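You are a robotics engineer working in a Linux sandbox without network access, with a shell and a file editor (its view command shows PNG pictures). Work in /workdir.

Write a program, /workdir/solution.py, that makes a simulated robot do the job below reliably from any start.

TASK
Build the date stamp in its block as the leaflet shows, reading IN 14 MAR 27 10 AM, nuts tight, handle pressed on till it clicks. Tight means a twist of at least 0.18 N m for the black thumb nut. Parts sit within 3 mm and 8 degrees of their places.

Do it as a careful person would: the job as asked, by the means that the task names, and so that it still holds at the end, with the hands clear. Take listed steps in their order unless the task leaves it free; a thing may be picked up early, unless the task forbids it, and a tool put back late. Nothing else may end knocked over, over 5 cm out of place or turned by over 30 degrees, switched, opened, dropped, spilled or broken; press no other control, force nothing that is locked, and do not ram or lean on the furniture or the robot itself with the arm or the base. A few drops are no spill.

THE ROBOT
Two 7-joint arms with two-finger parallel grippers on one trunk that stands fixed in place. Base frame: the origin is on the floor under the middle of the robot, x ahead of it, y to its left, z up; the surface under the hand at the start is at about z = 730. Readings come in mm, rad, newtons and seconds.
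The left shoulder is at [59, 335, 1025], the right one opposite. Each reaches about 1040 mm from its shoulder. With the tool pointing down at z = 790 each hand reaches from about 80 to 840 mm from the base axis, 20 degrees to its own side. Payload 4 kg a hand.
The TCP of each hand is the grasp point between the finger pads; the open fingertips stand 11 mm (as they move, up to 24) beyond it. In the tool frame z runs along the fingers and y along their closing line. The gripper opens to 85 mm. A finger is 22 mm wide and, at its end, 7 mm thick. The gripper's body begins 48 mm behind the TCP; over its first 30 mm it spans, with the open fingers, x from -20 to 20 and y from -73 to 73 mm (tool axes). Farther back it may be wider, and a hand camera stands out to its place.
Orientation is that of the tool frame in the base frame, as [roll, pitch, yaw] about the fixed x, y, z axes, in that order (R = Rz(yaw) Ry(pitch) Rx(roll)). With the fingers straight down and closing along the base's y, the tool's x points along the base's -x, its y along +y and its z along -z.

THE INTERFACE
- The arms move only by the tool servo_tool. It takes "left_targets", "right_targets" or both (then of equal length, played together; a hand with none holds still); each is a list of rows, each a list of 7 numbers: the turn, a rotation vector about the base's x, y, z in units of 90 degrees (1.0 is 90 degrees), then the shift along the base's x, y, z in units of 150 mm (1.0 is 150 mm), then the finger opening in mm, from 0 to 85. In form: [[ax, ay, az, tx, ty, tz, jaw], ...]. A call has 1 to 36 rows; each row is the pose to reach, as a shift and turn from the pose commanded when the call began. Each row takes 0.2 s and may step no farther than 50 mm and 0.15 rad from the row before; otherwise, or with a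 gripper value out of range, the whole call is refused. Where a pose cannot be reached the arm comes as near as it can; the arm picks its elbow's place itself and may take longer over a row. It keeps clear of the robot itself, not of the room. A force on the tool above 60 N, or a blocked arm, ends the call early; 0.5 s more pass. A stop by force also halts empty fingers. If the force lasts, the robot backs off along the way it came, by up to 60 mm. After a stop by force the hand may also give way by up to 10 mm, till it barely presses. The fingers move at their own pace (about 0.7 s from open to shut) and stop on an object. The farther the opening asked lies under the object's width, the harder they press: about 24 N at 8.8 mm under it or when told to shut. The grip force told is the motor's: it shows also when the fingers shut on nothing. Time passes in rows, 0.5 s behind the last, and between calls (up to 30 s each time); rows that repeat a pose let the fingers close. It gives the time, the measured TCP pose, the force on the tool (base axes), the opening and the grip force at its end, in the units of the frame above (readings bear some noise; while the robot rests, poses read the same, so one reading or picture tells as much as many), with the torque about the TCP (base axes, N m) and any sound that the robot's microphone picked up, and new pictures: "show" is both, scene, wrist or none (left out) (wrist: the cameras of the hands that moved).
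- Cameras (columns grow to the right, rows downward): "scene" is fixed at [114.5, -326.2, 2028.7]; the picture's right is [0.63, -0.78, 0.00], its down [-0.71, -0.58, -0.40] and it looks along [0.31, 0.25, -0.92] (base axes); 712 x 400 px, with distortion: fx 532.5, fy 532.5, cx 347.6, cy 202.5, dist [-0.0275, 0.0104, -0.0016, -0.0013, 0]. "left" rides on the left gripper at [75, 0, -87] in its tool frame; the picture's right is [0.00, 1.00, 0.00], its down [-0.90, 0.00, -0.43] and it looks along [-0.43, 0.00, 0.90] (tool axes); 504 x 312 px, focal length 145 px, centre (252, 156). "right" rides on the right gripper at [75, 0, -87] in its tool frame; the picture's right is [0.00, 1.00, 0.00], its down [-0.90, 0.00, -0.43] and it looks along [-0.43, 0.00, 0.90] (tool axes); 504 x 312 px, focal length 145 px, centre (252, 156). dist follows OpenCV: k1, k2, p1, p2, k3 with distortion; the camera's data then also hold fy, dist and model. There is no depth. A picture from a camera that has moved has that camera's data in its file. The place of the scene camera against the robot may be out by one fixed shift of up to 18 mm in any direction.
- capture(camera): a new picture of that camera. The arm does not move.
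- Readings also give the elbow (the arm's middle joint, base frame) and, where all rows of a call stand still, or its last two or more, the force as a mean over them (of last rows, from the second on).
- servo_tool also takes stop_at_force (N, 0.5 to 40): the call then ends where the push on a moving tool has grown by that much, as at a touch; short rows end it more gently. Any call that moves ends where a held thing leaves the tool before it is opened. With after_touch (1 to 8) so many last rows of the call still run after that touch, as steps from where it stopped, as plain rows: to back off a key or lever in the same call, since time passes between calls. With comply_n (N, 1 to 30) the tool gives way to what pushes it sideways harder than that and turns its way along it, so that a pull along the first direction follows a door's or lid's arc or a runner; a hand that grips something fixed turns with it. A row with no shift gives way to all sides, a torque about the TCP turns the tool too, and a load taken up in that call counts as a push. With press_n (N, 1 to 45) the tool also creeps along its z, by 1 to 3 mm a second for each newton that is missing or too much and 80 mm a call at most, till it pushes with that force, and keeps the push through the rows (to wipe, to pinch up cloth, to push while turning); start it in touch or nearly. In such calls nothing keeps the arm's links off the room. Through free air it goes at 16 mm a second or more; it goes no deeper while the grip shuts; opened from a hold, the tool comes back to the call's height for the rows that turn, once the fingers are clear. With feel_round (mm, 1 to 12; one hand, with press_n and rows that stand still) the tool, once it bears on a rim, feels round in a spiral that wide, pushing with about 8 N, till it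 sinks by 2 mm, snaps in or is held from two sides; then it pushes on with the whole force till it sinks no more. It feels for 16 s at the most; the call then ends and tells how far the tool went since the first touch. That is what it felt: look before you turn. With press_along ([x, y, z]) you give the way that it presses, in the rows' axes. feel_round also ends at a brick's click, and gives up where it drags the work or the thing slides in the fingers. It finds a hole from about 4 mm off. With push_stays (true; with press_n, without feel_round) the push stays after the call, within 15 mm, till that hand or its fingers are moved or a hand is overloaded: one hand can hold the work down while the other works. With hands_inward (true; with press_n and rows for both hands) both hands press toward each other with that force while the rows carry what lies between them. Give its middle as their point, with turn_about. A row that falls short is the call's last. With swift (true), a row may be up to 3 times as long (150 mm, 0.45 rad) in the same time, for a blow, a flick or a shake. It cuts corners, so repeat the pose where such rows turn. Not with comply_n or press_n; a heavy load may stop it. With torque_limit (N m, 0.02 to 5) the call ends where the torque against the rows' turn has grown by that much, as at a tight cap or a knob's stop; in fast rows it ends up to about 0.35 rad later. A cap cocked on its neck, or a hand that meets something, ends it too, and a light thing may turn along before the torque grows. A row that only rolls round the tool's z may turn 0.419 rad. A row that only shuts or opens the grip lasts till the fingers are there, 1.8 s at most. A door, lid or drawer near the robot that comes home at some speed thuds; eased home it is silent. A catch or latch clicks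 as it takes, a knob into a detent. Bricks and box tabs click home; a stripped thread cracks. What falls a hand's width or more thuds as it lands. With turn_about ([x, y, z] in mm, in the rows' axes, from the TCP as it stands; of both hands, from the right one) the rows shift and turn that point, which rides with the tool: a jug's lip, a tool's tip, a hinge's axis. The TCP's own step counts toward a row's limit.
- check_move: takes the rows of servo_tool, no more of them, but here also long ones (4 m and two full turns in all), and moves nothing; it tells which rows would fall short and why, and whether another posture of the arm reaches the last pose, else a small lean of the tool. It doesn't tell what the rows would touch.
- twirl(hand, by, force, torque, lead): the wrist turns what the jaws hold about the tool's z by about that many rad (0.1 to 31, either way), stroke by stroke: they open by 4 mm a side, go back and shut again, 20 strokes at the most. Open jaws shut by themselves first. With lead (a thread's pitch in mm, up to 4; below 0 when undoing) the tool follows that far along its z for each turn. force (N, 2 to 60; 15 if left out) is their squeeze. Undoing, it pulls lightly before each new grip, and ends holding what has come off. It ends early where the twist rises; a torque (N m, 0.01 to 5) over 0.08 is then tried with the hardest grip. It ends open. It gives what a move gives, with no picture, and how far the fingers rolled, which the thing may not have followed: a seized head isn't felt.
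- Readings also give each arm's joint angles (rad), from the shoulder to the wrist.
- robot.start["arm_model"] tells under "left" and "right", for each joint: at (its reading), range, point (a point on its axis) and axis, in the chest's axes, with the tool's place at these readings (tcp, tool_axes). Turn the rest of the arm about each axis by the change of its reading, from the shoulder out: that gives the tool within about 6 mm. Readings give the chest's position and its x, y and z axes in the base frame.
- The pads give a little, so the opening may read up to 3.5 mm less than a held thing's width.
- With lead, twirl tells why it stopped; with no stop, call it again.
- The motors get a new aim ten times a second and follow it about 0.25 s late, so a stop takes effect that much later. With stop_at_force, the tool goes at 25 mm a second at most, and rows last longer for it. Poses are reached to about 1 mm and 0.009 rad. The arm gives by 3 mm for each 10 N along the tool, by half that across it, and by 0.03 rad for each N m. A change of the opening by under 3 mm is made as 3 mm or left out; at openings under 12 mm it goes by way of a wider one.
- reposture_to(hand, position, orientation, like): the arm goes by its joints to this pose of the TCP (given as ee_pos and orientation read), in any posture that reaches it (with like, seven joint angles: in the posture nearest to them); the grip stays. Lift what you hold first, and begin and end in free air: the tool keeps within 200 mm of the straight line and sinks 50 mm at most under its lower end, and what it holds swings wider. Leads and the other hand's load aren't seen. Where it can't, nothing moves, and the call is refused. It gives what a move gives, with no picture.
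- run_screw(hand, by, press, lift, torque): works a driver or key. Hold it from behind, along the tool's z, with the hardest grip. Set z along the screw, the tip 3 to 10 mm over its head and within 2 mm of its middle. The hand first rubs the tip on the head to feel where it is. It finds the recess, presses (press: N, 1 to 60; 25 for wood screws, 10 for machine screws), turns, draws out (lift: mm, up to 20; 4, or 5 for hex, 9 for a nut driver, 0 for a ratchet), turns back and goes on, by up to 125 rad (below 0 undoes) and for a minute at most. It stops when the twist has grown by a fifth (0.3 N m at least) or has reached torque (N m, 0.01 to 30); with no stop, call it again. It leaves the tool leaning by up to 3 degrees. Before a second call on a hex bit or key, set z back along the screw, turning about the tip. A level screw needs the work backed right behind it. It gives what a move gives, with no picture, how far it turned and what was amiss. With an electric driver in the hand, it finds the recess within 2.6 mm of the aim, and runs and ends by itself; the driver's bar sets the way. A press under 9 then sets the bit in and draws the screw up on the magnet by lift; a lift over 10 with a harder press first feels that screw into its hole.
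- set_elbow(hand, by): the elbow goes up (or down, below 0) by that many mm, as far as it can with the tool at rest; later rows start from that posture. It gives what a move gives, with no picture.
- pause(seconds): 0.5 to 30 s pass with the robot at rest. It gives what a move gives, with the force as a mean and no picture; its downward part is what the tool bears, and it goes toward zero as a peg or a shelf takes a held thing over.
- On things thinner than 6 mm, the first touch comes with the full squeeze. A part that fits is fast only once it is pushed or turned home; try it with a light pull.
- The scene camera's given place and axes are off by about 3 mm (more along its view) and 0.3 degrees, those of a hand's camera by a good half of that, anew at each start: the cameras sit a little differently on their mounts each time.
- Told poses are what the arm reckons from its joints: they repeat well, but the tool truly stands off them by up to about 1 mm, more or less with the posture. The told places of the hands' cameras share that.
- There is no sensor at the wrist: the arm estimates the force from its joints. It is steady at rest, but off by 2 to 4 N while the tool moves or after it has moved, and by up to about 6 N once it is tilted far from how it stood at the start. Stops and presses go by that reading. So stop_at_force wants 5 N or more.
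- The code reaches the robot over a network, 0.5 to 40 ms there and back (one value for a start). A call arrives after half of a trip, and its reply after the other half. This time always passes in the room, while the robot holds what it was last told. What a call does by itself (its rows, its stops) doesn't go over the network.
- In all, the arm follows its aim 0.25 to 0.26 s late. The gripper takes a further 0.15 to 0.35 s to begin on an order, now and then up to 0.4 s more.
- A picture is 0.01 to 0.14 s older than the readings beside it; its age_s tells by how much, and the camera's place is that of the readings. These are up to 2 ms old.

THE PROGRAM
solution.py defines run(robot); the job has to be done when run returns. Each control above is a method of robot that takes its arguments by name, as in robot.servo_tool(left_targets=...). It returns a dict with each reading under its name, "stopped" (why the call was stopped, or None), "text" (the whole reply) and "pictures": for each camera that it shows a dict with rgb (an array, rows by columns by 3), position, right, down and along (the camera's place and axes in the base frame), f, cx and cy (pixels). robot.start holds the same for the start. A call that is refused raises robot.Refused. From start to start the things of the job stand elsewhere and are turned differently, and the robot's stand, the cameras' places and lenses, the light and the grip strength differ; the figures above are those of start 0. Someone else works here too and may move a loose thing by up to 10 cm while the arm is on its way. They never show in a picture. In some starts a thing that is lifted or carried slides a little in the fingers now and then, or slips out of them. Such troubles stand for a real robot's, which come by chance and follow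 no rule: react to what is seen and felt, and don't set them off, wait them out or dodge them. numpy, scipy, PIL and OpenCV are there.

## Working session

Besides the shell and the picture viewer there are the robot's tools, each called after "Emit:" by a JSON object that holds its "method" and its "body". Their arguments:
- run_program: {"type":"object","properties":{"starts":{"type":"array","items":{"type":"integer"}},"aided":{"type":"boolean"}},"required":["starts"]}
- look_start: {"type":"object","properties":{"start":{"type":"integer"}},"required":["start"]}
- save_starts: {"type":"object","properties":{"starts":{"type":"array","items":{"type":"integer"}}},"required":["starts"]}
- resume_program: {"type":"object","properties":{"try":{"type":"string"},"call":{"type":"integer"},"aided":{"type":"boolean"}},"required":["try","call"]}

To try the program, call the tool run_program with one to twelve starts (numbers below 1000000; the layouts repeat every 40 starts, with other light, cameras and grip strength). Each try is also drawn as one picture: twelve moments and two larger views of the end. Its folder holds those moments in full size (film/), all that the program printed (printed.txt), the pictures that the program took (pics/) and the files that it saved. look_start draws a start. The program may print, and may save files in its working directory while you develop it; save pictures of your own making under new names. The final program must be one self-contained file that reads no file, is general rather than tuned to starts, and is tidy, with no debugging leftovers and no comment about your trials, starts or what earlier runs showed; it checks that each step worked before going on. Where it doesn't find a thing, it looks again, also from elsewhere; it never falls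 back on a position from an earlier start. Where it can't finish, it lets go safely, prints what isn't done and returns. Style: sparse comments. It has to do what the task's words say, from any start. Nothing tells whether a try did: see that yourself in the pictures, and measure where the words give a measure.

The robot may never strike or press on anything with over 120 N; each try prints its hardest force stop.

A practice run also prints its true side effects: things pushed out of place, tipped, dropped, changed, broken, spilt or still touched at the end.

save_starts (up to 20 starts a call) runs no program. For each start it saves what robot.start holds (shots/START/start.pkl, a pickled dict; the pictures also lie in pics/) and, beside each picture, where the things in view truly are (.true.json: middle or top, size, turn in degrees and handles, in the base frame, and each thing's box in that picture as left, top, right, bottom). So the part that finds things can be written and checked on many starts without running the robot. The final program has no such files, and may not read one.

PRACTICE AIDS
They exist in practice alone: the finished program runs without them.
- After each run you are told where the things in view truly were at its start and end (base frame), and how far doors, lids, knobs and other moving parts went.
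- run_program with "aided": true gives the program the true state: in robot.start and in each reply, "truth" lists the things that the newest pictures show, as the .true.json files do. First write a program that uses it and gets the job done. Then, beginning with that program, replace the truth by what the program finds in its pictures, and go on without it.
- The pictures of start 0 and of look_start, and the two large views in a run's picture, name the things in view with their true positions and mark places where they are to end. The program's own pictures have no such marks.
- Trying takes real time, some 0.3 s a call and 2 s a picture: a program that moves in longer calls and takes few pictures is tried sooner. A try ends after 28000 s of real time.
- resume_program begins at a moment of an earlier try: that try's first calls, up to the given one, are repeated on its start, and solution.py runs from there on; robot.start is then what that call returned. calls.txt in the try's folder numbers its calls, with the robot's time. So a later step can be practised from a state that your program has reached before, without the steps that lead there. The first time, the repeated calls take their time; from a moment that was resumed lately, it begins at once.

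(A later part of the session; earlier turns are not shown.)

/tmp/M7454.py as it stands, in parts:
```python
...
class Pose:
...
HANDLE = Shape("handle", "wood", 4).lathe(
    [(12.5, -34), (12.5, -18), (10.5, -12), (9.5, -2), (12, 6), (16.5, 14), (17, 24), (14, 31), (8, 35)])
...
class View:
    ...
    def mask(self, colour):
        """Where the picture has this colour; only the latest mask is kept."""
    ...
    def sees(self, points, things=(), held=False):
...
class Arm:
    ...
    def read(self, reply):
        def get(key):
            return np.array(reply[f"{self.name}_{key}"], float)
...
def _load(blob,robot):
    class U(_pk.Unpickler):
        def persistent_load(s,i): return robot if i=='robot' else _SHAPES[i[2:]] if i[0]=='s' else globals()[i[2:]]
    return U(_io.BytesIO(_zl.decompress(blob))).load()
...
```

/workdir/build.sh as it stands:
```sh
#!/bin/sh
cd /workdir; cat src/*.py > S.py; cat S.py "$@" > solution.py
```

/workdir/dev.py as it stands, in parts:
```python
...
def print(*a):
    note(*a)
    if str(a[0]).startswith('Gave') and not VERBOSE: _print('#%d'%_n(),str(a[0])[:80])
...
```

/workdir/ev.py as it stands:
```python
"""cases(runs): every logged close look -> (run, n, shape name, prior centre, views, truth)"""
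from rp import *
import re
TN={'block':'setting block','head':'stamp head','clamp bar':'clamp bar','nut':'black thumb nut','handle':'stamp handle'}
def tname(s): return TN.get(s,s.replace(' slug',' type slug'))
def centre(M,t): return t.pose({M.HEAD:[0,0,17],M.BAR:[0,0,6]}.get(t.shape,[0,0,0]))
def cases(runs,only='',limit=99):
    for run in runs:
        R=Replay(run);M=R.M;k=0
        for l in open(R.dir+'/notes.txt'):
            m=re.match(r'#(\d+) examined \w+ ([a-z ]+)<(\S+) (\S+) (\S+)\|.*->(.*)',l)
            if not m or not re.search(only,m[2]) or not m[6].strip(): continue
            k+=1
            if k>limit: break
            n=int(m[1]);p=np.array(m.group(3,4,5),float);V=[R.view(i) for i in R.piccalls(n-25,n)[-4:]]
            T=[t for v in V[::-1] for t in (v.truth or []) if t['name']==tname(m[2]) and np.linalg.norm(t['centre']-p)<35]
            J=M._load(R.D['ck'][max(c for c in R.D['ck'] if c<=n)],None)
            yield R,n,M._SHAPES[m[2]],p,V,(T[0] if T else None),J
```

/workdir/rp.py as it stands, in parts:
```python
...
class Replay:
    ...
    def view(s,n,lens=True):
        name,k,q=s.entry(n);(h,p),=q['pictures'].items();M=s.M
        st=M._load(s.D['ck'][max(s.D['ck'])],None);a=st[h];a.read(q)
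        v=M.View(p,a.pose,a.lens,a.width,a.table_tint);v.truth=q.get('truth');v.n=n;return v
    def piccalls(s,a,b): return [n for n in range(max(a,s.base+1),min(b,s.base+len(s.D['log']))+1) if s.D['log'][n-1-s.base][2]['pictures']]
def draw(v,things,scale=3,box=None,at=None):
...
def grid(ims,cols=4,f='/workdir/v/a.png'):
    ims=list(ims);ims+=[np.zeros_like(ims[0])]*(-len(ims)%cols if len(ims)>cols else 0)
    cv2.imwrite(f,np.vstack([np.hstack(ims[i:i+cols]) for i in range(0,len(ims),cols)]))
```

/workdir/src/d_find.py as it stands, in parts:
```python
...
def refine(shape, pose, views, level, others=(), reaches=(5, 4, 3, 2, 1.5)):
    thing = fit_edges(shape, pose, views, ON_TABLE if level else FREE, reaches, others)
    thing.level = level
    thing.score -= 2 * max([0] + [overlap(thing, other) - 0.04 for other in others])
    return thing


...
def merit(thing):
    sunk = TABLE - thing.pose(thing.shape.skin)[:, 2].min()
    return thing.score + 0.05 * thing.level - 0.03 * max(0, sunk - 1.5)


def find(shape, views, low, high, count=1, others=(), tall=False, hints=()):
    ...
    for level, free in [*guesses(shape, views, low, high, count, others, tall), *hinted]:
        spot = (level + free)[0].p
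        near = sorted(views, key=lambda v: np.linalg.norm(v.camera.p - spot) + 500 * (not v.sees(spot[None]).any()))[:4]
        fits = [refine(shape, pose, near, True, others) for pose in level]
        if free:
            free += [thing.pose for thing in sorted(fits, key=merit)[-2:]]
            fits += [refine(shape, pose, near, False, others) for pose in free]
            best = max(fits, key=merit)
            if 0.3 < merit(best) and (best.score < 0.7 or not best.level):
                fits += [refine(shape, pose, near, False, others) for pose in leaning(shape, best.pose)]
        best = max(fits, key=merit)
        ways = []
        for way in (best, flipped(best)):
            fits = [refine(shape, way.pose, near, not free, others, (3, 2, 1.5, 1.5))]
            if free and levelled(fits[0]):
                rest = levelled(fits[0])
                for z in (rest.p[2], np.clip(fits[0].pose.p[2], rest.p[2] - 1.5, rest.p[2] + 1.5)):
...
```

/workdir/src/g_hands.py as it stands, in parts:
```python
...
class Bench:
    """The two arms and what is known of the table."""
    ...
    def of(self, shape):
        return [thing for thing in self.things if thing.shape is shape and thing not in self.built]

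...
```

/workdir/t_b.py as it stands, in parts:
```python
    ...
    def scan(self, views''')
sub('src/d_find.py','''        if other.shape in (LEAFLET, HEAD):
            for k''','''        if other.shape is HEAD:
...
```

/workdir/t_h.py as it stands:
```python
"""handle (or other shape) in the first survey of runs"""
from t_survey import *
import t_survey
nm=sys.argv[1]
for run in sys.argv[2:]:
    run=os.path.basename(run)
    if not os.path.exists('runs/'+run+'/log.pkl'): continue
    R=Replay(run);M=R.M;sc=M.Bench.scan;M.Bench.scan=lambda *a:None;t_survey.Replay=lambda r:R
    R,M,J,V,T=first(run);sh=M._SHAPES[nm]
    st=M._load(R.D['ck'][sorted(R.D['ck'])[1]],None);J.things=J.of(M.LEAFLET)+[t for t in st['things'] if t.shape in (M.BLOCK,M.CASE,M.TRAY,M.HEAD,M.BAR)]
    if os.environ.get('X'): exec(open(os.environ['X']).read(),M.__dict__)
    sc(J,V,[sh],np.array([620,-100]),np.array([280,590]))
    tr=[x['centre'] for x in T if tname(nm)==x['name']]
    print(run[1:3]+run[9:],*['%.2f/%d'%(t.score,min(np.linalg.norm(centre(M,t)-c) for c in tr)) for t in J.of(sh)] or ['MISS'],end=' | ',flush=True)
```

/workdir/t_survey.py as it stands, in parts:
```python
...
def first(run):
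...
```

```bash
cd /workdir && cat src/c_view.py src/f_plan.py
```

```text
# ---------------------------------------------------------------- pictures

# Ranges of log(red / green), log(blue / green) and log brightness, all against the table's colour.
COLOURS = {
    "table": (-0.06, 0.045, -0.07, 0.05, -0.9, 0.4), "slate": (-0.01, 0.10, 0.06, 0.20, -1.1, 0.1),
    "brown": (0.14, 0.34, -0.15, 0.05, -1.3, 0.0), "black": (-0.03, 0.15, 0.0, 0.22, -3.5, -0.4),
    "steel": (0.02, 0.17, 0.0, 0.18, -0.65, 1.5), "brass": (0.12, 1.1, -5, -0.42, -2.2, 1.5),
    "wood": (0.38, 0.8, -0.55, -0.13, -1.0, 0.7), "red": (0.5, 2.0, -0.22, 0.25, -1.0, 1.0),
    "white": (0.06, 0.17, -0.03, 0.09, -1.2, 1.5), "yellow": (0.12, 0.39, -3, -0.42, -1.2, 1.2),
    "blue": (-0.8, -0.07, 0.2, 1.0, -1.2, 1.2), "green": (-1.0, -0.14, -0.7, -0.1, -1.5, 0.8),
    "orange": (0.41, 1.0, -3, -0.42, -1.1, 1.2), "rubber": (0.45, 1.1, -0.4, 0.3, -3.5, -0.4)}


def sample(image, uv):
    grid = uv.reshape(-1, 2).astype(np.float32)
    grid = np.pad(grid, ((0, 1024 - len(grid) % 1024), (0, 0))).reshape(-1, 1024, 2)
    values = cv2.remap(image, grid, None, cv2.INTER_LINEAR, borderMode=cv2.BORDER_REPLICATE)
    return values.reshape(-1, *image.shape[2:])[:uv.size // 2].reshape(uv.shape[:-1] + image.shape[2:])


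def behind(boxes, eye, points):
    """Which of the points the boxes hide from the eye."""
    low, high = (np.array(corners)[:, None] for corners in zip(*boxes))
    ray = points - eye + 1e-9
    t0, t1 = (low + 0.3 - eye) / ray, (high - 0.3 - eye) / ray
    enter, leave = np.minimum(t0, t1).max(2), np.maximum(t0, t1).min(2)
    return ((enter < leave) & (enter < 0.995) & (leave > 0)).any(0)


class View:
    def __init__(self, picture, tool, lens, opening, table_tint=None):
        self.rgb = picture["rgb"].astype(np.float32)
        self.f, self.centre = picture["f"], np.array([picture["cx"], picture["cy"]]) - 0.5
        self.tool, self.camera, self.opening = tool, tool @ lens, opening
        logs = np.log(cv2.GaussianBlur(self.rgb, (0, 0), 0.6) + 1)
        tones = np.dstack([logs[..., 0] - logs[..., 1], logs[..., 2] - logs[..., 1], logs.max(2)])
        seen = tones[:175:2, 60:-60:2].reshape(-1, 3)
        seen = seen[seen[:, 2] > 3.5]
        if table_tint is None:
            counts, a, b = np.histogram2d(seen[:, 0], seen[:, 1], 25, [(-0.35, 0.15), (-0.35, 0.15)])
            i, j = np.unravel_index(cv2.GaussianBlur(counts, (0, 0), 0.8).argmax(), counts.shape)
            table_tint = np.array([a[i], b[j]]) + 0.01
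        near = np.abs(seen[:, :2] - table_tint).max(1) < 0.045
        bare = seen[near] if near.sum() > 150 else np.c_[np.tile(table_tint, (len(seen), 1)), seen[:, 2] + 0.3]
        self.table_tint = np.median(bare[:, :2], axis=0)
        self.tones = tones - np.r_[self.table_tint, np.percentile(bare[:, 2], 70)].astype(np.float32)
        self.masks = {}
        self.clear = np.ones(self.rgb.shape[:2], np.float32)
        self.clear[[0, 1, -2, -1]] = self.clear[:, [0, 1, -2, -1]] = self.clear[246:] = 0
        for low, high in hand_boxes(opening - 2, opening + 2):
            corners = self.project(tool(list(itertools.product(*zip(low - X, high + X)))))
            cv2.fillConvexPoly(self.clear, cv2.convexHull(corners.round().astype(np.int32)), 0)

    def mask(self, colour):
        """Where the picture has this colour; only the latest mask is kept."""
        if colour not in self.masks:
            low, high = np.reshape(COLOURS[colour], (3, 2)).T
            inside = ((self.tones > low) & (self.tones < high)).all(2).astype(np.float32)
            if colour == "wood":
                inside = np.maximum(inside, self.mask("brass"))
            if colour in SLUGS:
                inside = cv2.medianBlur(inside, 3)
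                inside = cv2.morphologyEx(inside, cv2.MORPH_CLOSE, cv2.getStructuringElement(cv2.MORPH_ELLIPSE, (7, 7)))
            self.masks = {colour: inside}
        return self.masks[colour]

    def project(self, points):
        local = (points - self.camera.p) @ self.camera.R
        return self.centre + self.f * local[..., :2] / np.maximum(local[..., 2:], 5)

    def sees(self, points, things=(), held=False):
        uv = self.project(points)
        if held:
            inverse = self.tool.inv()
            seen = ~behind(hand_boxes(self.opening, self.opening), inverse(self.camera.p), inverse(points))
            seen &= (np.abs(uv - self.centre) < self.centre - 4).all(1) & (uv[:, 1] < 246)
        else:
            seen = sample(self.clear, uv) > 0.99
        for thing in things:
            inverse = thing.pose.inv()
            seen &= ~behind(thing.shape.boxes, inverse(self.camera.p), inverse(points))
        return seen

    def edges(self, thing, reach, others=(), held=False):
        """For the model's visible edges: pixels to the edge found, strength, Jacobian, colour fit."""
        shape, pose = thing.shape, thing.pose
        eye = pose.inv()(self.camera.p) - shape.edges[:, :3]
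        eye /= np.linalg.norm(eye, axis=1, keepdims=True)
        facing = np.c_[(shape.edges[:, 6:9] * eye).sum(1), (shape.edges[:, 9:12] * eye).sum(1)]
        rim = (facing[:, 0] > 0) != (facing[:, 1] > 0)
        keep = np.flatnonzero(rim | ((facing.min(1) > 0.25) & (shape.edges[:, 12] > 0)))
        if shape is not FINGERS:
            keep = keep[self.sees(pose(shape.edges[keep, :3]), [thing, *others], held)]
        rows, rim = shape.edges[keep], rim[keep]
        points = pose(rows[:, :3])
        uv = self.project(points)
        along = self.project(points + 0.5 * rows[:, 3:6] @ pose.R.T) - uv
        scale = np.linalg.norm(along, axis=1) + 1e-9
        along /= scale[:, None]
        normal = along[:, ::-1] * [1, -1]
        outward = self.project(points + 0.5 * (rows[:, 6:9] + rows[:, 9:12]) @ pose.R.T) - uv
        normal *= np.where((outward * normal).sum(1) < 0, -1, 1)[:, None]

        steps = np.arange(-reach - 1.25, reach + 1.3, 0.5)
        line = uv[:, None] + steps[:, None] * normal[:, None]
        profile = sum(sample(self.rgb, line + k * along[:, None]) for k in (-1, 0, 1)) / 3
        contrast = np.linalg.norm(profile[:, 3:] - profile[:, :-3], axis=2)
        line, steps = line[:, 3:] - 0.75 * normal[:, None], steps[3:] - 0.75
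        merit = contrast / (profile[:, 1:-2].mean(2) + 40) * np.exp(-(steps / (reach + 0.5)) ** 2)
        fit = np.zeros(len(rows))
        if shape.colour:
            inner, outer = (sample(self.mask(shape.colour), line + k * normal[:, None]) for k in (-1.5, 1.5))
            merit *= np.where(rim[:, None], 0.25 + inner * (1 - outer), 1)
            fit = (inner - outer)[:, len(steps) // 2]
        peaks = (contrast[:, 1:-1] >= contrast[:, :-2]) & (contrast[:, 1:-1] >= contrast[:, 2:])
        best, index = (merit[:, 1:-1] * peaks).argmax(1) + 1, np.arange(len(rows))
        before, at, after = (contrast[index, best + k] for k in (-1, 0, 1))
        offset = steps[best] + 0.25 * np.clip((after - before) / (2 * at - before - after + 1e-6), -1, 1)
        strength = np.clip(at / (profile[index, best + 1].mean(1) + 40) / 0.2, 0, 1) * peaks[index, best - 1]

        local = (points - self.camera.p) @ self.camera.R
        pull = np.c_[normal, -(normal * local[:, :2]).sum(1) / local[:, 2]] * self.f / local[:, 2:]
        pull = pull @ self.camera.R.T
        jacobian = np.c_[pull, np.cross(points - pose.p, pull)]
        return offset, strength * np.minimum(1, 2 * scale * shape.spacing), jacobian, fit[rim]


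FREE, ON_TABLE = (20, 20, 20, 30, 30, 30), (20, 20, 0.001, 0.001, 0.001, 30)


def fit_edges(shape, pose, views, leeway=FREE, reaches=(4, 3, 2, 2, 1.5, 1.5), others=(), held=False, axes=AXES):
    """Moves a model onto its edges in the views; leeway is in mm and degrees, along the axes."""
    thing, moved = Thing(shape, pose), np.zeros(6)
    spread = np.kron(np.eye(2), axes) * np.r_[leeway[:3], np.radians(leeway[3:])]
    for reach in reaches:
        found = [view.edges(thing, reach, others, held) for view in views]
        offset, strength, jacobian, colour_fit = (np.concatenate(column) for column in zip(*found))
        if len(offset) < 12:
            return Thing(shape, thing.pose)
        jacobian, step = jacobian @ spread, np.zeros(6)
        for width in (reach, reach / 2, reach / 3):
            weight = strength / (1 + ((offset - jacobian @ step) / width) ** 2) ** 2
            step = np.linalg.solve(jacobian.T * weight @ jacobian + np.eye(6), jacobian.T * weight @ offset - moved)
        moved += step
        thing.pose = thing.pose.nudged(spread @ step)
    support = np.mean(strength * np.exp(-((offset - jacobian @ step) / 0.7) ** 2))
    thing.score = (support + colour_fit.mean()) / 2 if shape.colour and len(colour_fit) else support
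    return thing


def calibrated_lens(views):
    """The camera's true seat on the hand, from where the open fingers show."""
    views = [copy.copy(view) for view in views]
    for view in views:
        view.camera = LENS
    fingers = fit_edges(FINGERS, Pose(LENS.p), views, (2, 2, 2, 0.2, 0.2, 0.2), (5, 4, 3, 2, 1.5, 1.5))
    return Pose(LENS.p) @ fingers.pose.inv() @ LENS


# ---------------------------------------------------------------- grasps and places

class Relief:
    """The heights of the things on the table, seen from above, in cells of 2 mm."""

    def __init__(self, things, floor=TABLE):
        self.grown = {0: np.full((500, 800), floor, np.float32)}
        for thing in things:
            points = thing.pose(thing.shape.skin)
            np.maximum.at(self.grown[0], self.cells(points), points[:, 2])

    @staticmethod
    def cells(points):
        return tuple(np.clip(((points[:, :2] - [150, -800]) / 2).round().astype(int), 0, [499, 799]).T)

    def room(self, points, margin=2):
        """How far the points could sink, staying margin mm to the side of everything."""
        if margin not in self.grown:
            disc = cv2.getStructuringElement(cv2.MORPH_ELLIPSE, (margin + 1, margin + 1))
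            self.grown[margin] = cv2.dilate(self.grown[0], disc)
        return (points[:, 2] - self.grown[margin][self.cells(points)]).min()


@dataclass
class Grasp:
    tool: Pose
    width: float
    opening: float
    cost: float


def closings(thing):
    """Lines along which the fingers may close on a round thing."""
    axis = thing.pose.R[:, 2]
    if abs(axis[2]) > 0.97:
        return [unit(np.cross(axis, spin(Z, a) @ X)) for a in range(0, 180, 30)]
    return [spin(axis, a) @ unit(np.cross(axis, Z)) for a in (0, 25, -25)]


def holds(thing):
    """Where a loose thing may be taken: point, closing line and a cost."""
    shape, pose = thing.shape, thing.pose
    x, y, z = pose.R.T
    if shape is NUT:
        return [(pose([0, 0, 1]), line, 0) for line in closings(thing)]
    if shape is HANDLE:
        points = [(19, 0)] if z[2] > 0.9 else [(19, 0), (-25, 12)]
        return [(pose([0, 0, height]), line, cost) for height, cost in points for line in closings(thing)]
    if shape is PEG:
        return [(pose([0, aside, 12]), x, 12) for aside in (0, 4, -4, 7, -7)]
    if shape.slug:
        points = [(10, 0)] if z[2] > 0.9 else [(-5, 0)] if z[2] < -0.9 else [(5, 0), (-2, 8), (11, 12), (-8, 16)]
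        lengthwise = (pose([0, 0, 1]), z, 6)
        return [(pose([0, 0, height]), line, cost) for height, cost in points for line in (x, y)] + [lengthwise]
    return [(pose([along, 0, 2 if shape is HEAD else 1]), y, abs(along) / 3) for along in (0, 12, -12, 24, -24)]


def ups(shape, held):
    """Directions in a held thing that may point up when it is put down: wanted, half-way there, as it hangs."""
    side = unit(flat(-held.R[2]))
    half_way = [X, -X, Y, -Y] if shape.slug else {HANDLE: [side], NUT: [unit(side + 0.49 * Z)]}.get(shape, [])
    return [Z], half_way, [-held.R[2]]


def can_level(shape, up):
    """Whether the hand stays off the table with this direction of the tool pointing up."""
    return abs(up[1]) < 0.3 and angle(up, -Z) < (39 if up[0] < 0 else 74 if shape is NUT else 66)


def grip_on(thing, tool, opening, around, whole):
    """Raises a tool pose until the hand is clear, and measures what the pads would then hold."""
    local = (tool.inv() @ thing.pose)(thing.shape.skin)
    across = local[(np.abs(local[:, 0]) < 11) & (local[:, 2] < 24), 1]
    if not len(across):
        return None
    width = np.ptp(across)
    shut = int(min(width, 60))
    tool = tool @ Pose([0, across.min() + width / 2, 24 - fingertip(shut)])
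    pads, rest = hand_skin(shut, shut + opening)
    room = min(around.room(tool(pads), 4 if opening > 8 else 2) - 1.3, whole.room(tool(rest), 6) - 4)
    tool = tool.shifted(-min(room, 0) * Z)
    local = (tool.inv() @ thing.pose)(thing.shape.skin)
    across = local[(np.abs(local[:, 0]) < 11) & (local[:, 2] < fingertip(shut) - 0.5), 1]
    if room < -9 or len(across) < 8:
        return None
    patch = 4 * min((across < across.min() + 2).sum(), (across > across.max() - 2).sum())
    if patch < 24 or np.ptp(across) < width - 2.5:
        return None
    return Grasp(tool, np.ptp(across), shut + opening, (100 - min(patch, 100)) / 10 - min(room, 0) / 2)


def loose_grasps(arm, thing, things):
    """Grasps for moving a thing to a free place, the best first."""
    others, whole, grasps = [t for t in things if t is not thing], Relief(things), []
    parts = [(thing, Relief(others))]
    if thing.shape is BAR:
        parts.append((Thing(PEG, thing.pose), Relief(others + [Thing(PLATE, thing.pose)])))
    ahead = 10 if thing.shape is HANDLE else 19
    leans = [0, 12, -12, 26, -26, 37, -37] + [44, -44] * (thing.shape is NUT)
    ways = [(part, around, point, sign * line, cost) for part, around in parts
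            for point, line, cost in holds(part) for sign in (1, -1) if abs(line[2]) < 0.55]
    for part, around, point, y, cost in ways:
        for lean, roll in itertools.product(leans, (0, 9, -9, 17, -17)):
            z = spin(y, lean) @ unit(y[2] * y - Z)
            R = np.column_stack([np.cross(y, z), y, z]) @ spin(X, roll)
            tool, straight = Pose(point - ahead * R[:, 2], R), Pose(point - ahead * z, R @ spin(X, -roll))
            needless = roll and arm.spare_reach(straight.shifted(30 * Z)) > 0 and abs(y[2]) < 0.2
            if needless or arm.spare_reach(tool.shifted(30 * Z)) < 0:
                continue
            held = tool.inv() @ thing.pose
            levels = [any(can_level(thing.shape, held.R @ up) for up in group) for group in ups(thing.shape, held)]
            for opening in (14, 7):
                grasp = grip_on(part, tool, opening, around, whole)
                if grasp:
                    grasp.cost += (cost + angle(R[:, 2], -Z) / 12 + abs(roll) / 2 + 3 * (opening < 8)
                                   + (0 if levels[0] else 9 if levels[1] else 25))
                    grasps.append(grasp)
    return sorted(grasps, key=lambda grasp: grasp.cost)


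def fitting_grasps(thing, things):
    """Upright grasps from which a thing that stands level can go into the stamp, the best first."""
    shape = thing.shape
    around, whole = Relief([t for t in things if t is not thing]), Relief(things)
    tip = 6 if shape.slug else {HEAD: -1.5, BAR: -3, NUT: -4, HANDLE: 11}[shape]
    aside = max(0, 9 - shape.boxes[0][1][0]) if shape.slug else 0
    grasps = []
    for yaw in range(0, 360, 30) if shape in (NUT, HANDLE) else (180, 0):
        for opening in (14, 7):
            tool = thing.pose @ Pose([aside, 0, tip + 24], tool_down(yaw))
            grasp = grip_on(thing, tool, opening, around, whole)
            if grasp and grasp.tool.p[2] < tool.p[2] + 1:
                grasps.append(replace(grasp, cost=3 * (opening < 8) + (shape.slug and yaw == 0)))
    return sorted(grasps, key=lambda grasp: grasp.cost)


def slides(arm, thing, things):
    """Clear ways of sliding a thing to where it can be grasped, the shortest first."""
    others = [t for t in things if t is not thing]
    relief, core = Relief(others), thing.pose(0.8 * thing.shape.skin)
    for length, bearing in itertools.product((15, 30, 50, 80), range(0, 360, 20)):
        way = spin(Z, bearing) @ X
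        moved = replace(thing, pose=thing.pose.shifted(length * way))
        if all(relief.room(core + d * way) > 0 for d in range(5, length + 6, 5)):
            if loose_grasps(arm, moved, others + [moved]):
                yield (length + 5) * way


def centred(shape, held):
    """The pose in the tool frame that a thing takes when the pads close on it."""
    line = held.R[1]
    if shape in (NUT, HANDLE):
        line = unit(flat(line))
    else:
        line = np.where(np.abs(line) == np.abs(line).max(), np.sign(line), 0)
    held = Pose(20 * Z, aligning(held.R @ line, Y)) @ held.shifted(-20 * Z)
    across = held(shape.skin)[:, 1]
    return held.shifted(-(across.min() + across.max()) / 2 * Y)


def free_places(arm, shape, held, things, near):
    """Poses on bare table for a held thing, as upright as the grasp allows, the best first."""
    relief, hand = Relief(things), np.vstack(hand_skin(20, 50))
    spots = [np.array([x, y, TABLE + 1]) for x in (390, 430, 470) for y in range(-320, 201, 40)]
    rooms = [max([r for r in range(30, 131, 20) if relief.room(spot + r * DISC, 10) > 0], default=0) for spot in spots]
    costs = [np.linalg.norm(spot - near) / 40 + (130 - room) / 4 for spot, room in zip(spots, rooms)]
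    for rank, group in enumerate(ups(shape, held)):
        places = []
        for up, k, yaw in itertools.product(group, np.argsort(costs)[:6], range(0, 360, 15)):
            pose = Pose(spots[k], spin(Z, yaw) @ aligning(up, Z))
            pose = pose.shifted((TABLE - pose(shape.skin)[:, 2].min()) * Z)
            tool = pose @ held.inv()
            tilt, room = angle(tool.R[:, 2], -Z), relief.room(tool(hand), 12)
            steepest, drop = (75, 10) if shape is NUT else (70, 1)
            if tilt > steepest or room < -(15 if rank == 2 else drop) or relief.room(pose(shape.skin), 8) < -1:
                continue
            cost = costs[k] + tilt / 10
            if tilt > 20:
                cost += angle(flat(tool.R[:, 2]), spin(Z, -128 * arm.side) @ X) / 4
            elif rank:
                cost += angle(pose.R[:, 2], -arm.side * Y) / 6
            else:
                cost += min(angle(pose.R[:, 0], s * (spin(Z, -60) @ X)) for s in (1, -1)) / 12
            places.append((cost, pose.shifted(max(0, -room - 1) * Z)))
        yield from (pose for _, pose in sorted(places, key=lambda place: place[0])[:40])


DISC = np.array([r * spin(Z, a) @ X for r in np.arange(0, 1.01, 0.125) for a in range(0, 360, 10)])
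```

```bash
cd /workdir && export OMP_NUM_THREADS=1 && cat > /tmp/p1.py <<'EOF'
_g0=guesses
def guesses(shape, views, low, high, count, others, tall):
    for level, free in _g0(shape, views, low, high, count, others, tall):
        if shape is HANDLE: print('  guess',(level+free)[0].p.round(),end='')
        yield level, free
_f0=find
def find(shape,*a,**k):
    r=_f0(shape,*a,**k)
    if shape is HANDLE: print([ (t.pose.p.round().tolist(),round(t.score,2)) for t in r])
    return r
EOF
./build.sh dev.py; X=/tmp/p1.py python t_h.py handle runs/032_start655 runs/032_start737 runs/024_start15; grep -h -i "handle\|head" runs/032_start655/printed.txt | head -5; cat rp.py | head -70
```

```text
"""Offline replay. from rp import *; R=Replay('019_start3',call); R.go()"""
import pickle,glob,types,sys,os,numpy as np,cv2
from PIL import Image
np.set_printoptions(suppress=True,precision=2,linewidth=150)
def program(path=None):
    M=types.ModuleType('M');sys.modules['M']=M
    src=open(path).read() if path else ''.join(open(f).read() for f in sorted(glob.glob('/workdir/src/*.py')))+open('/workdir/dev.py').read()
    open('/tmp/M%d.py'%os.getpid(),'w').write(src)
    exec(compile(src,'/tmp/M%d.py'%os.getpid(),'exec'),M.__dict__);return M
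class End(BaseException): pass
class Replay:
    class Refused(Exception): pass
    def __init__(s,run,call=0,own=False,stop=10**9,strict=True):
        s.dir=sorted(glob.glob('/workdir/runs/'+run+'*'))[0];s.D=D=pickle.load(open(s.dir+'/log.pkl','rb'))
        s.M=M=program(s.dir+'/solution.py' if own else None);s.base=D['base'];s.stop=stop;s.strict=strict
        s.n=max([k for k in D['ck'] if k<=call] or [s.base]);s.start=D['start'];s._pics=None
        M.RESUME=(s.n,D['ck'][s.n],{});M.VERBOSE=True
    def pics(s):
        if s._pics is None:
            f=s.dir+'/picidx.pkl'
            if not os.path.exists(f): pickle.dump({s.M._key(np.array(Image.open(p))):p for p in glob.glob(s.dir+'/pics/*.png')},open(f,'wb'))
            s._pics=pickle.load(open(f,'rb'))
        return s._pics
    def entry(s,n):
        name,k,q=s.D['log'][n-1-s.base];q=dict(q);q['pictures']={c:{**p,'rgb':np.array(Image.open(s.pics()[p['rgb']]))[:,:,:3]} for c,p in q['pictures'].items()}
        return name,k,q
    def __getattr__(s,name):
        def f(**k):
            if s.n-s.base>=len(s.D['log']) or s.n>=s.stop: raise End('end of log')
            s.n+=1;n0,k0,q=s.entry(s.n)
            same=n0==name and k.keys()==k0.keys() and all(np.shape(k[a])==np.shape(k0[a]) and np.allclose(k[a],k0[a],atol=.02) for a in k if a.endswith('targets'))
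            if not same and (s.strict or n0!=name or k.get('show')!=k0.get('show')): raise End('diverged at %d'%s.n)
            return q
        return f
    def go(s):
        try: s.M._run(s.M._Rec(s))
        except End as e: print('--',e)
        return s.M.JOB
    def view(s,n,lens=True):
        name,k,q=s.entry(n);(h,p),=q['pictures'].items();M=s.M
        st=M._load(s.D['ck'][max(s.D['ck'])],None);a=st[h];a.read(q)
        v=M.View(p,a.pose,a.lens,a.width,a.table_tint);v.truth=q.get('truth');v.n=n;return v
    def piccalls(s,a,b): return [n for n in range(max(a,s.base+1),min(b,s.base+len(s.D['log']))+1) if s.D['log'][n-1-s.base][2]['pictures']]
def draw(v,things,scale=3,box=None,at=None):
    im=cv2.resize(v.rgb.clip(0,255).astype(np.uint8)[:,:,::-1],None,fx=scale,fy=scale,interpolation=cv2.INTER_CUBIC)
    for t in things:
        p=t.pose(t.shape.edges[:,:3]);e=t.shape.edges;eye=t.pose.inv()(v.camera.p)-e[:,:3];f=np.c_[(e[:,6:9]*eye).sum(1),(e[:,9:12]*eye).sum(1)]>0
        for u in v.project(p[(f[:,0]!=f[:,1])|(f.all(1)&(e[:,12]>0))]): cv2.circle(im,tuple(((u+.5)*scale).astype(int).tolist()),1,(255,0,255),-1)
    if box:
        u=(v.project(things[0].pose.p if at is None else np.array(at,float))*scale).astype(int)+box*scale;im=cv2.copyMakeBorder(im,*[box*scale]*4,0)
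        u=np.clip(u,box*scale,np.array(im.shape[1::-1])-box*scale);im=im[u[1]-box*scale:u[1]+box*scale,u[0]-box*scale:u[0]+box*scale]
    return im
def grid(ims,cols=4,f='/workdir/v/a.png'):
    ims=list(ims);ims+=[np.zeros_like(ims[0])]*(-len(ims)%cols if len(ims)>cols else 0)
    cv2.imwrite(f,np.vstack([np.hstack(ims[i:i+cols]) for i in range(0,len(ims),cols)]))Traceback (most recent call last):
  File "/workdir/t_h.py", line 12, in <module>
    sc(J,V,[sh],np.array([620,-100]),np.array([280,590]))
    ~~^^^^^^^^^^^^^^^^^^^^^^^^^^^^^^^^^^^^^^^^^^^^^^^^^^^
  File "/tmp/M7555.py", line 1310, in scan
    found = find(shape, views, low, high, COUNTS[shape], hiding, tall, old) if room else []
            ~~~~^^^^^^^^^^^^^^^^^^^^^^^^^^^^^^^^^^^^^^^^^^^^^^^^^^^^^^^^^^^
  File "<string>", line 8, in find
  File "/tmp/M7555.py", line 645, in find
    for level, free in [*guesses(shape, views, low, high, count, others, tall), *hinted]:
                       ^^^^^^^^^^^^^^^^^^^^^^^^^^^^^^^^^^^^^^^^^^^^^^^^^^^^^^^^^^^^^^^^^
  File "<string>", line 4, in guesses
TypeError: print() got an unexpected keyword argument 'end'
```

```bash
cd /workdir && export OMP_NUM_THREADS=1 && cat > /tmp/p1.py <<'EOF'
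import builtins as _b
_g0=guesses
def guesses(shape, views, low, high, count, others, tall):
    for level, free in _g0(shape, views, low, high, count, others, tall):
        if shape is HANDLE: _b.print('  guess',(level+free)[0].p.round(),end='')
        yield level, free
_f0=find
def find(shape,*a,**k):
    r=_f0(shape,*a,**k)
    if shape is HANDLE: _b.print([ (t.pose.p.round().tolist(),round(t.score,2)) for t in r])
    return r
EOF
X=/tmp/p1.py python t_h.py handle runs/032_start655 runs/032_start737 runs/024_start15; python - <<'EOF'
import sys; sys.path.insert(0,'/workdir')
from t_survey import *
for run in ('032_start655','032_start737','024_start15'):
    R=Replay(run);ns=R.piccalls(1,80)[:16];T={}
    for n in ns:
        for t in R.D['log'][n-1][2].get('truth') or []:
            if 'handle' in t['name'] or 'head' in t['name']: T[t['name']]=t
    print(run,[(k,{a:b for a,b in v.items() if a not in('name','box')}) for k,v in T.items()])
EOF
```

```text
  guess [ 589. -351.  764.]  guess [766. 266. 764.][([772.0, 270.0, 764.0], np.float64(0.29)), ([589.0, -350.0, 764.0], np.float64(0.14))]
32655 MISS |   guess [ 594. -428.  764.]  guess [680. 469. 764.][([686.0, 476.0, 758.0], np.float64(0.23)), ([597.0, -428.0, 764.0], np.float64(0.13))]
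32737 MISS |   guess [ 589. -351.  764.]  guess [765. 265. 764.][([775.0, 269.0, 766.0], np.float64(0.24)), ([594.0, -363.0, 753.0], np.float64(0.24))]
2415 MISS | 032_start655 [('stamp head', {'centre': [640.0, -285.0, 765.0], 'size': [140.0, 34.0, 50.0], 'yaw': 9.0, 'tilt': 5, 'foot_top_z': [734.0, 796.0]}), ('stamp handle', {'centre': [597.0, -348.0, 745.0], 'size': [34.0, 34.0, 69.0], 'yaw': 170.0, 'tilt': 84, 'foot_top_z': [720.0, 771.0]})]
032_start737 [('stamp head', {'centre': [588.0, -360.0, 766.0], 'size': [140.0, 34.0, 50.0], 'yaw': -7.0, 'tilt': 6, 'foot_top_z': [734.0, 798.0]}), ('stamp handle', {'centre': [605.0, -423.0, 749.0], 'size': [34.0, 34.0, 69.0], 'yaw': -46.0, 'tilt': 97, 'foot_top_z': [725.0, 772.0]})]
024_start15 [('stamp head', {'centre': [640.0, -285.0, 765.0], 'size': [140.0, 34.0, 50.0], 'yaw': 9.0, 'tilt': 5, 'foot_top_z': [734.0, 796.0]}), ('stamp handle', {'centre': [597.0, -348.0, 745.0], 'size': [34.0, 34.0, 69.0], 'yaw': 170.0, 'tilt': 84, 'foot_top_z': [720.0, 771.0]})]
```

```bash
cd /workdir && export OMP_NUM_THREADS=1 && cat > /tmp/t.py <<'EOF'
import sys; sys.path.insert(0,'/workdir')
from t_survey import *
import t_survey
ims=[]
for run,spot in (('032_start655',(597,-348,745)),('032_start737',(605,-423,749))):
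    R=Replay(run);M=R.M;sc=M.Bench.scan;M.Bench.scan=lambda *a:None;t_survey.Replay=lambda r:R
    R,M,J,V,T=first(run);sh=M.HANDLE
    st=M._load(R.D['ck'][sorted(R.D['ck'])[1]],None);th=J.of(M.LEAFLET)+[t for t in st['things'] if t.shape in (M.BLOCK,M.CASE)]
    spot=np.array(spot,float)
    near=sorted(V,key=lambda v:np.linalg.norm(v.camera.p-spot)+500*(not v.sees(spot[None]).any()))[:4]
    c=np.array([620,-100]);sp=np.array([280,590])
    level,free=next(M.guesses(sh,V,c-sp,c+sp,2,th,False))
    for p in level+free:
        t=M.refine(sh,p,near,p in level,th);print(p.p.round(),p.R[:,2].round(2),'->',t.pose.p.round(),t.pose.R[:,2].round(2),round(t.score,2))
    for v in near:
        ims.append(draw(v,[],4,45,spot))
    for v in near:
        import copy
        w=copy.copy(v);w.rgb=np.dstack([v.mask('wood')*255]*3);ims.append(draw(w,[],4,45,spot))
grid(ims,4)
EOF
python /tmp/t.py
```

```text
[ 589. -351.  764.] [0. 0. 1.] -> [ 589. -351.  764.] [-0. -0.  1.] 0.13
[ 591. -350.  772.] [0. 0. 1.] -> [ 591. -349.  772.] [ 0. -0.  1.] 0.1
[ 598. -365.  750.] [0.26 0.96 0.1 ] -> [ 598. -366.  752.] [ 0.15  0.99 -0.04] 0.16
[ 598. -365.  750.] [-0.26 -0.96 -0.1 ] -> [ 598. -364.  752.] [-0.21 -0.98 -0.01] 0.15
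[ 598. -365.  750.] [0. 0. 1.] -> [ 598. -362.  748.] [-0.11 -0.02  0.99] 0.15
[ 598. -365.  750.] [0. 0. 1.] -> [ 598. -362.  748.] [-0.11 -0.02  0.99] 0.15
[ 594. -428.  764.] [0. 0. 1.] -> [ 596. -428.  764.] [ 0. -0.  1.] 0.12
[ 588. -433.  772.] [0. 0. 1.] -> [ 588. -431.  772.] [-0. -0.  1.] 0.1
[ 600. -438.  750.] [0.26 0.96 0.14] -> [ 598. -437.  747.] [0.26 0.92 0.27] 0.15
[ 600. -438.  750.] [-0.26 -0.96 -0.14] -> [ 599. -436.  745.] [-0.36 -0.91 -0.19] 0.22
[ 600. -438.  750.] [0. 0. 1.] -> [ 598. -436.  742.] [0.02 0.06 1.  ] 0.19
[ 600. -438.  750.] [0. 0. 1.] -> [ 598. -436.  742.] [0.02 0.06 1.  ] 0.19
```

View /workdir/v/a.png

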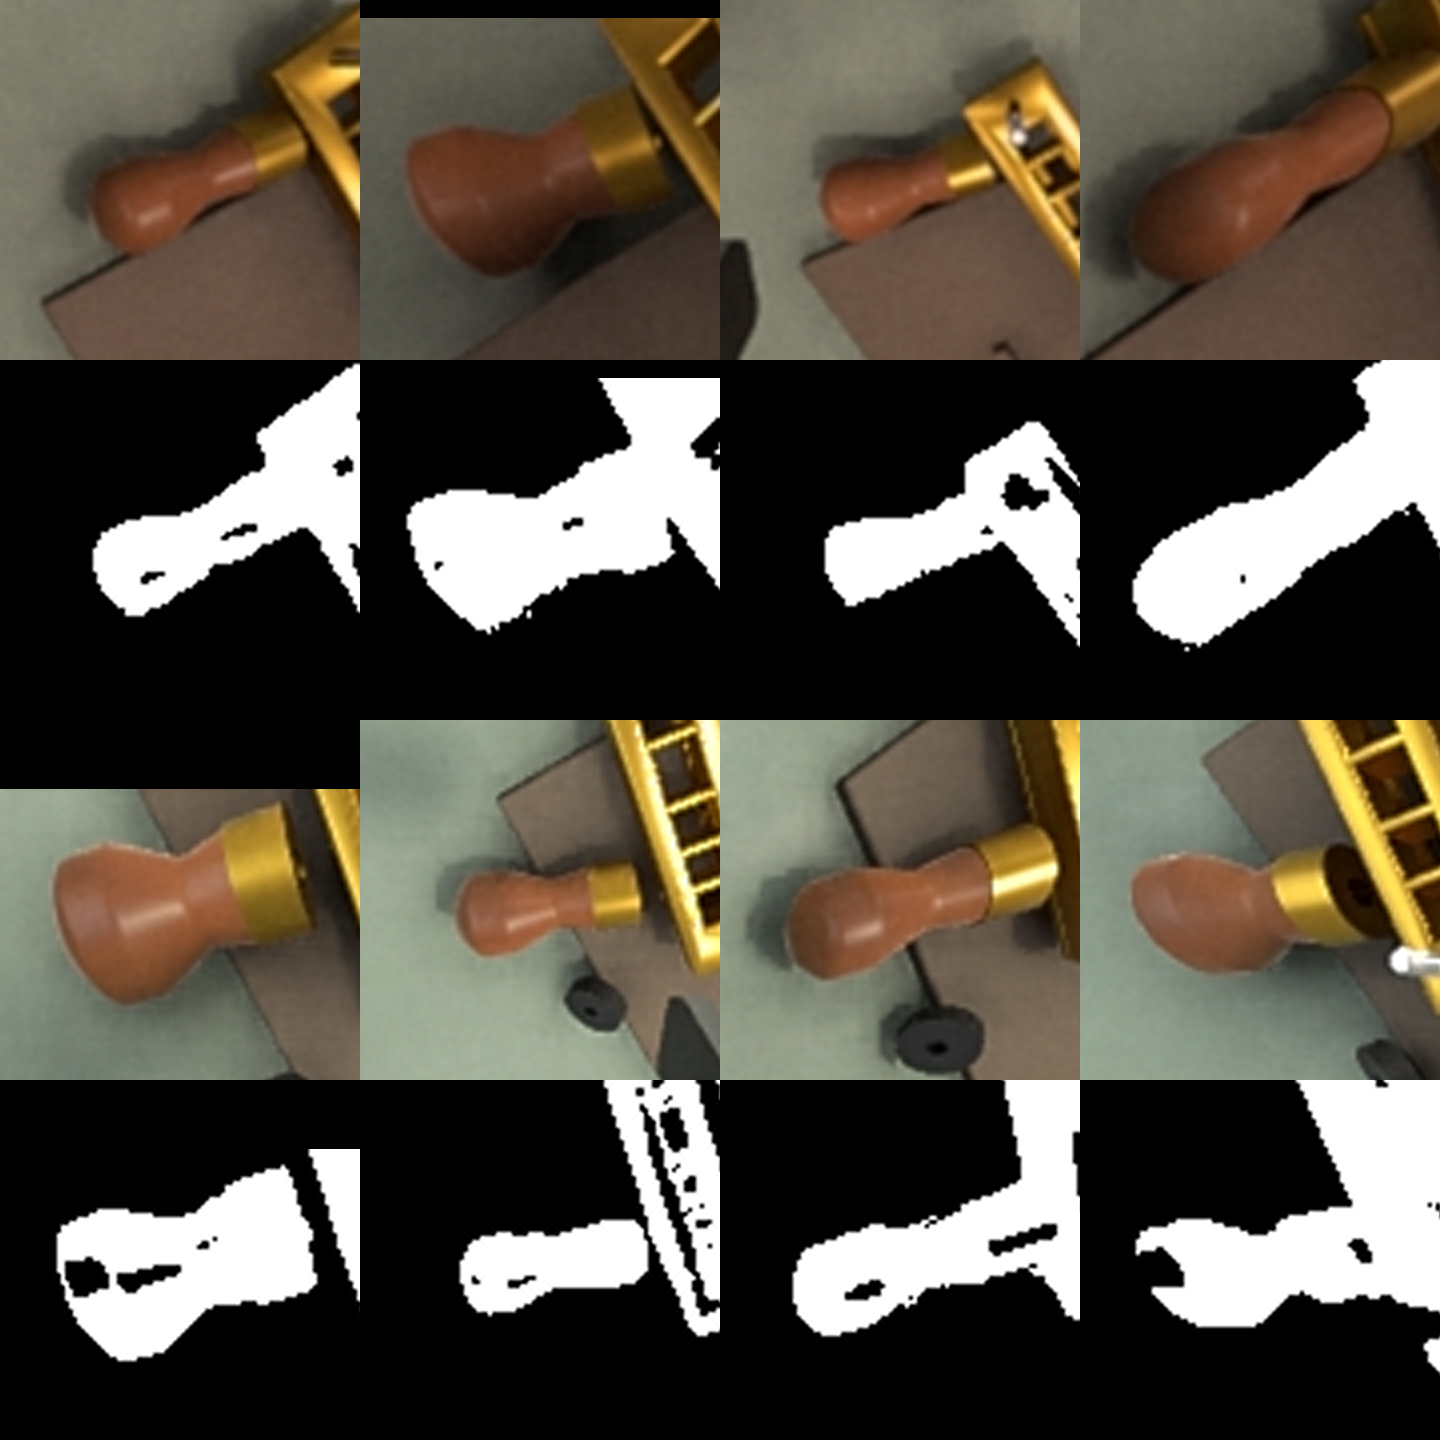

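```bash
cd /workdir && export OMP_NUM_THREADS=1 && python - <<'EOF'
s=open('src/d_find.py').read()
old="""        yield level, free


def leaning"""
new="""        if shape is HANDLE:
            free += [pose @ Pose(-16 * Z) for pose in free[:2]]
        yield level, free


def leaning"""
assert old in s
open('src/d_find.py','w').write(s.replace(old,new))
EOF
python t_h.py handle runs/032_* runs/031_* runs/028_* runs/024_start15 runs/029_*
```

```text
3243 0.77/2 | 32445 0.74/0 | 32488 0.77/0 | 32529 0.79/1 | 32573 0.77/1 | 32614 0.79/1 | 32655 0.62/2 | 32696 0.85/1 | 32737 0.65/1 | 32778 0.83/1 | 31122 0.76/1 | 31161 0.77/1 | 31207 0.77/0 | 31250 0.85/2 | 31291 0.78/2 | 31332 0.81/2 | 3143 0.75/1 | 3144 0.60/0 | 3146 0.76/0 | 3179 0.80/0 | 2818 0.79/1 | 2827 0.61/0 | 2828 0.83/1 | 2829 0.82/2 | 2830 0.73/1 | 2831 0.79/0 | 2832 0.75/1 | 2833 0.76/1 | 2834 0.74/0 | 2835 0.70/2 | 2415 0.66/2 | 290 0.81/0 | 2913 0.77/0 | 2921 0.78/1 | 2923 0.76/0 | 2924 0.78/1 | 2936 0.81/1 | 2938 0.83/1 | 2939 0.80/0 | 298 0.77/1 | 299 0.77/0 | 
```

```bash
cd /workdir && export OMP_NUM_THREADS=1 && cat > /tmp/t.py <<'EOF'
import sys; sys.path.insert(0,'/workdir')
from rp import *
R=Replay('032_start655');M=R.M
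V=[R.view(n) for n in (731,733,737,739)]
for t in V[0].truth:
    if 'nut' in t['name'] or 'handle' in t['name']: print({a:b for a,b in t.items() if a not in('box',)})
spot=np.array([398,-66,742.])
grid([draw(v,[],6,30,spot) for v in V],4)
for level,free in M.guesses(M.NUT,V,spot[:2]-150,spot[:2]+150,3,[],True):
    fits=[M.refine(M.NUT,p,V,p in level,[]) for p in level+free]
    b=max(fits,key=M.merit);print('best',b.pose.p.round(),b.pose.R[:,2].round(2),round(M.merit(b),2))
    fits=[M.refine(M.NUT,p,V,False,[]) for p in M.leaning(M.NUT,b.pose)]
    b=max(fits,key=M.merit);print('  lean',b.pose.p.round(),b.pose.R[:,2].round(2),round(M.merit(b),2))
print([(t.pose.p.round(),t.score) for t in M.find(M.NUT,V,spot[:2]-150,spot[:2]+150,2,[],True)])
EOF
python /tmp/t.py
```

```text
{'name': 'black thumb nut', 'centre': [713.0, -84.0, 790.0], 'size': [26.0, 26.0, 12.0], 'yaw': -147.0, 'tilt': 0, 'foot_top_z': [784.0, 796.0]}
{'name': 'black thumb nut', 'centre': [398.0, -66.0, 742.0], 'size': [26.0, 26.0, 12.0], 'yaw': 149.0, 'tilt': 61, 'foot_top_z': [724.0, 760.0]}
{'name': 'stamp handle', 'centre': [397.0, -89.0, 745.0], 'size': [34.0, 34.0, 69.0], 'yaw': 51.0, 'tilt': 84, 'foot_top_z': [720.0, 771.0]}
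best [ 535. -100.  767.] [0.05 0.14 0.99] 0.13
  lean [ 536. -102.  767.] [ 0.43 -0.05  0.9 ] 0.2
best [ 288. -200.  736.] [0. 0. 1.] 0.16
  lean [ 286. -198.  735.] [ 0.26 -0.22  0.94] 0.13
best [400. -63. 744.] [0. 0. 1.] 0.26
  lean [398. -66. 743.] [0.58 0.65 0.49] 0.47
[(array([398., -65., 742.]), np.float64(0.28013847087706933)), (array([ 286., -200.,  736.]), np.float64(0.13410746242889302)), (array([ 536., -100.,  767.]), np.float64(0.11236378447738284))]
```

View /workdir/v/a.png

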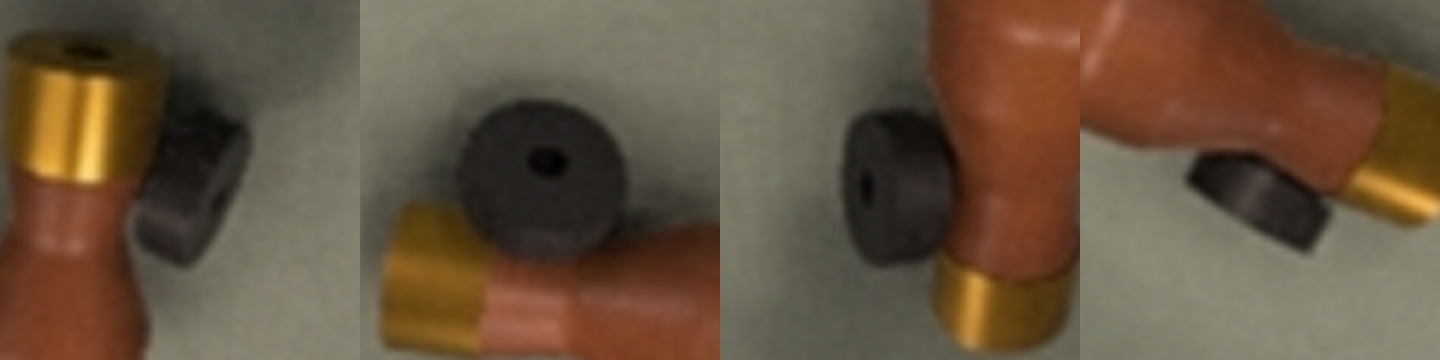

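```bash
cd /workdir && export OMP_NUM_THREADS=1 && sed -i 's/if 0.3 < merit(best) and (best.score < 0.7/if 0.2 < merit(best) and (best.score < 0.7/' src/d_find.py && python /tmp/t.py | tail -1 && time python t_survey.py runs/032_* runs/031_* 
```

```text
[(array([398., -66., 743.]), np.float64(0.46917828663034206)), (array([ 286., -200.,  736.]), np.float64(0.13410746242889302)), (array([ 536., -100.,  767.]), np.float64(0.11236378447738284))]
032_start43 miss stamp leaflet [929.0, -175.0, 863.0] 
032_start445 miss stamp leaflet [907.0, -71.0, 863.0] 
032_start488 miss stamp leaflet [859.0, 51.0, 863.0] 
032_start529 miss clamp bar [769.0, -334.0, 756.0]; miss stamp leaflet [966.0, -14.0, 863.0] 
032_start573 miss stamp leaflet [881.0, -108.0, 863.0] 
032_start614 miss stamp leaflet [914.0, 17.0, 863.0] 
032_start655 miss clamp bar [776.0, -311.0, 756.0]; miss stamp leaflet [962.0, -11.0, 863.0] 
032_start696 miss clamp bar [783.0, -268.0, 756.0]; miss stamp leaflet [966.0, 64.0, 863.0] 
032_start737 miss stamp leaflet [932.0, -127.0, 863.0] 
032_start778 miss stamp leaflet [910.0, -198.0, 863.0] 
031_start122 miss stamp leaflet [867.0, -19.0, 863.0] 
031_start161 miss stamp leaflet [925.0, -146.0, 863.0] 
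031_start207 miss stamp leaflet [879.0, 57.0, 863.0] 
031_start250 miss stamp leaflet [849.0, -92.0, 863.0] 
031_start291 miss stamp leaflet [847.0, -54.0, 863.0] 
031_start332 miss stamp leaflet [896.0, 110.0, 863.0] 
031_start43 miss stamp leaflet [929.0, -175.0, 863.0] 
031_start44 board flipped; miss stamp leaflet [862.0, 13.0, 863.0] 
031_start46 miss stamp leaflet [910.0, -82.0, 863.0] 
031_start79 miss stamp leaflet [958.0, -192.0, 863.0] 
real	6m41.937s
user	6m36.578s
sys	0m2.250s
```

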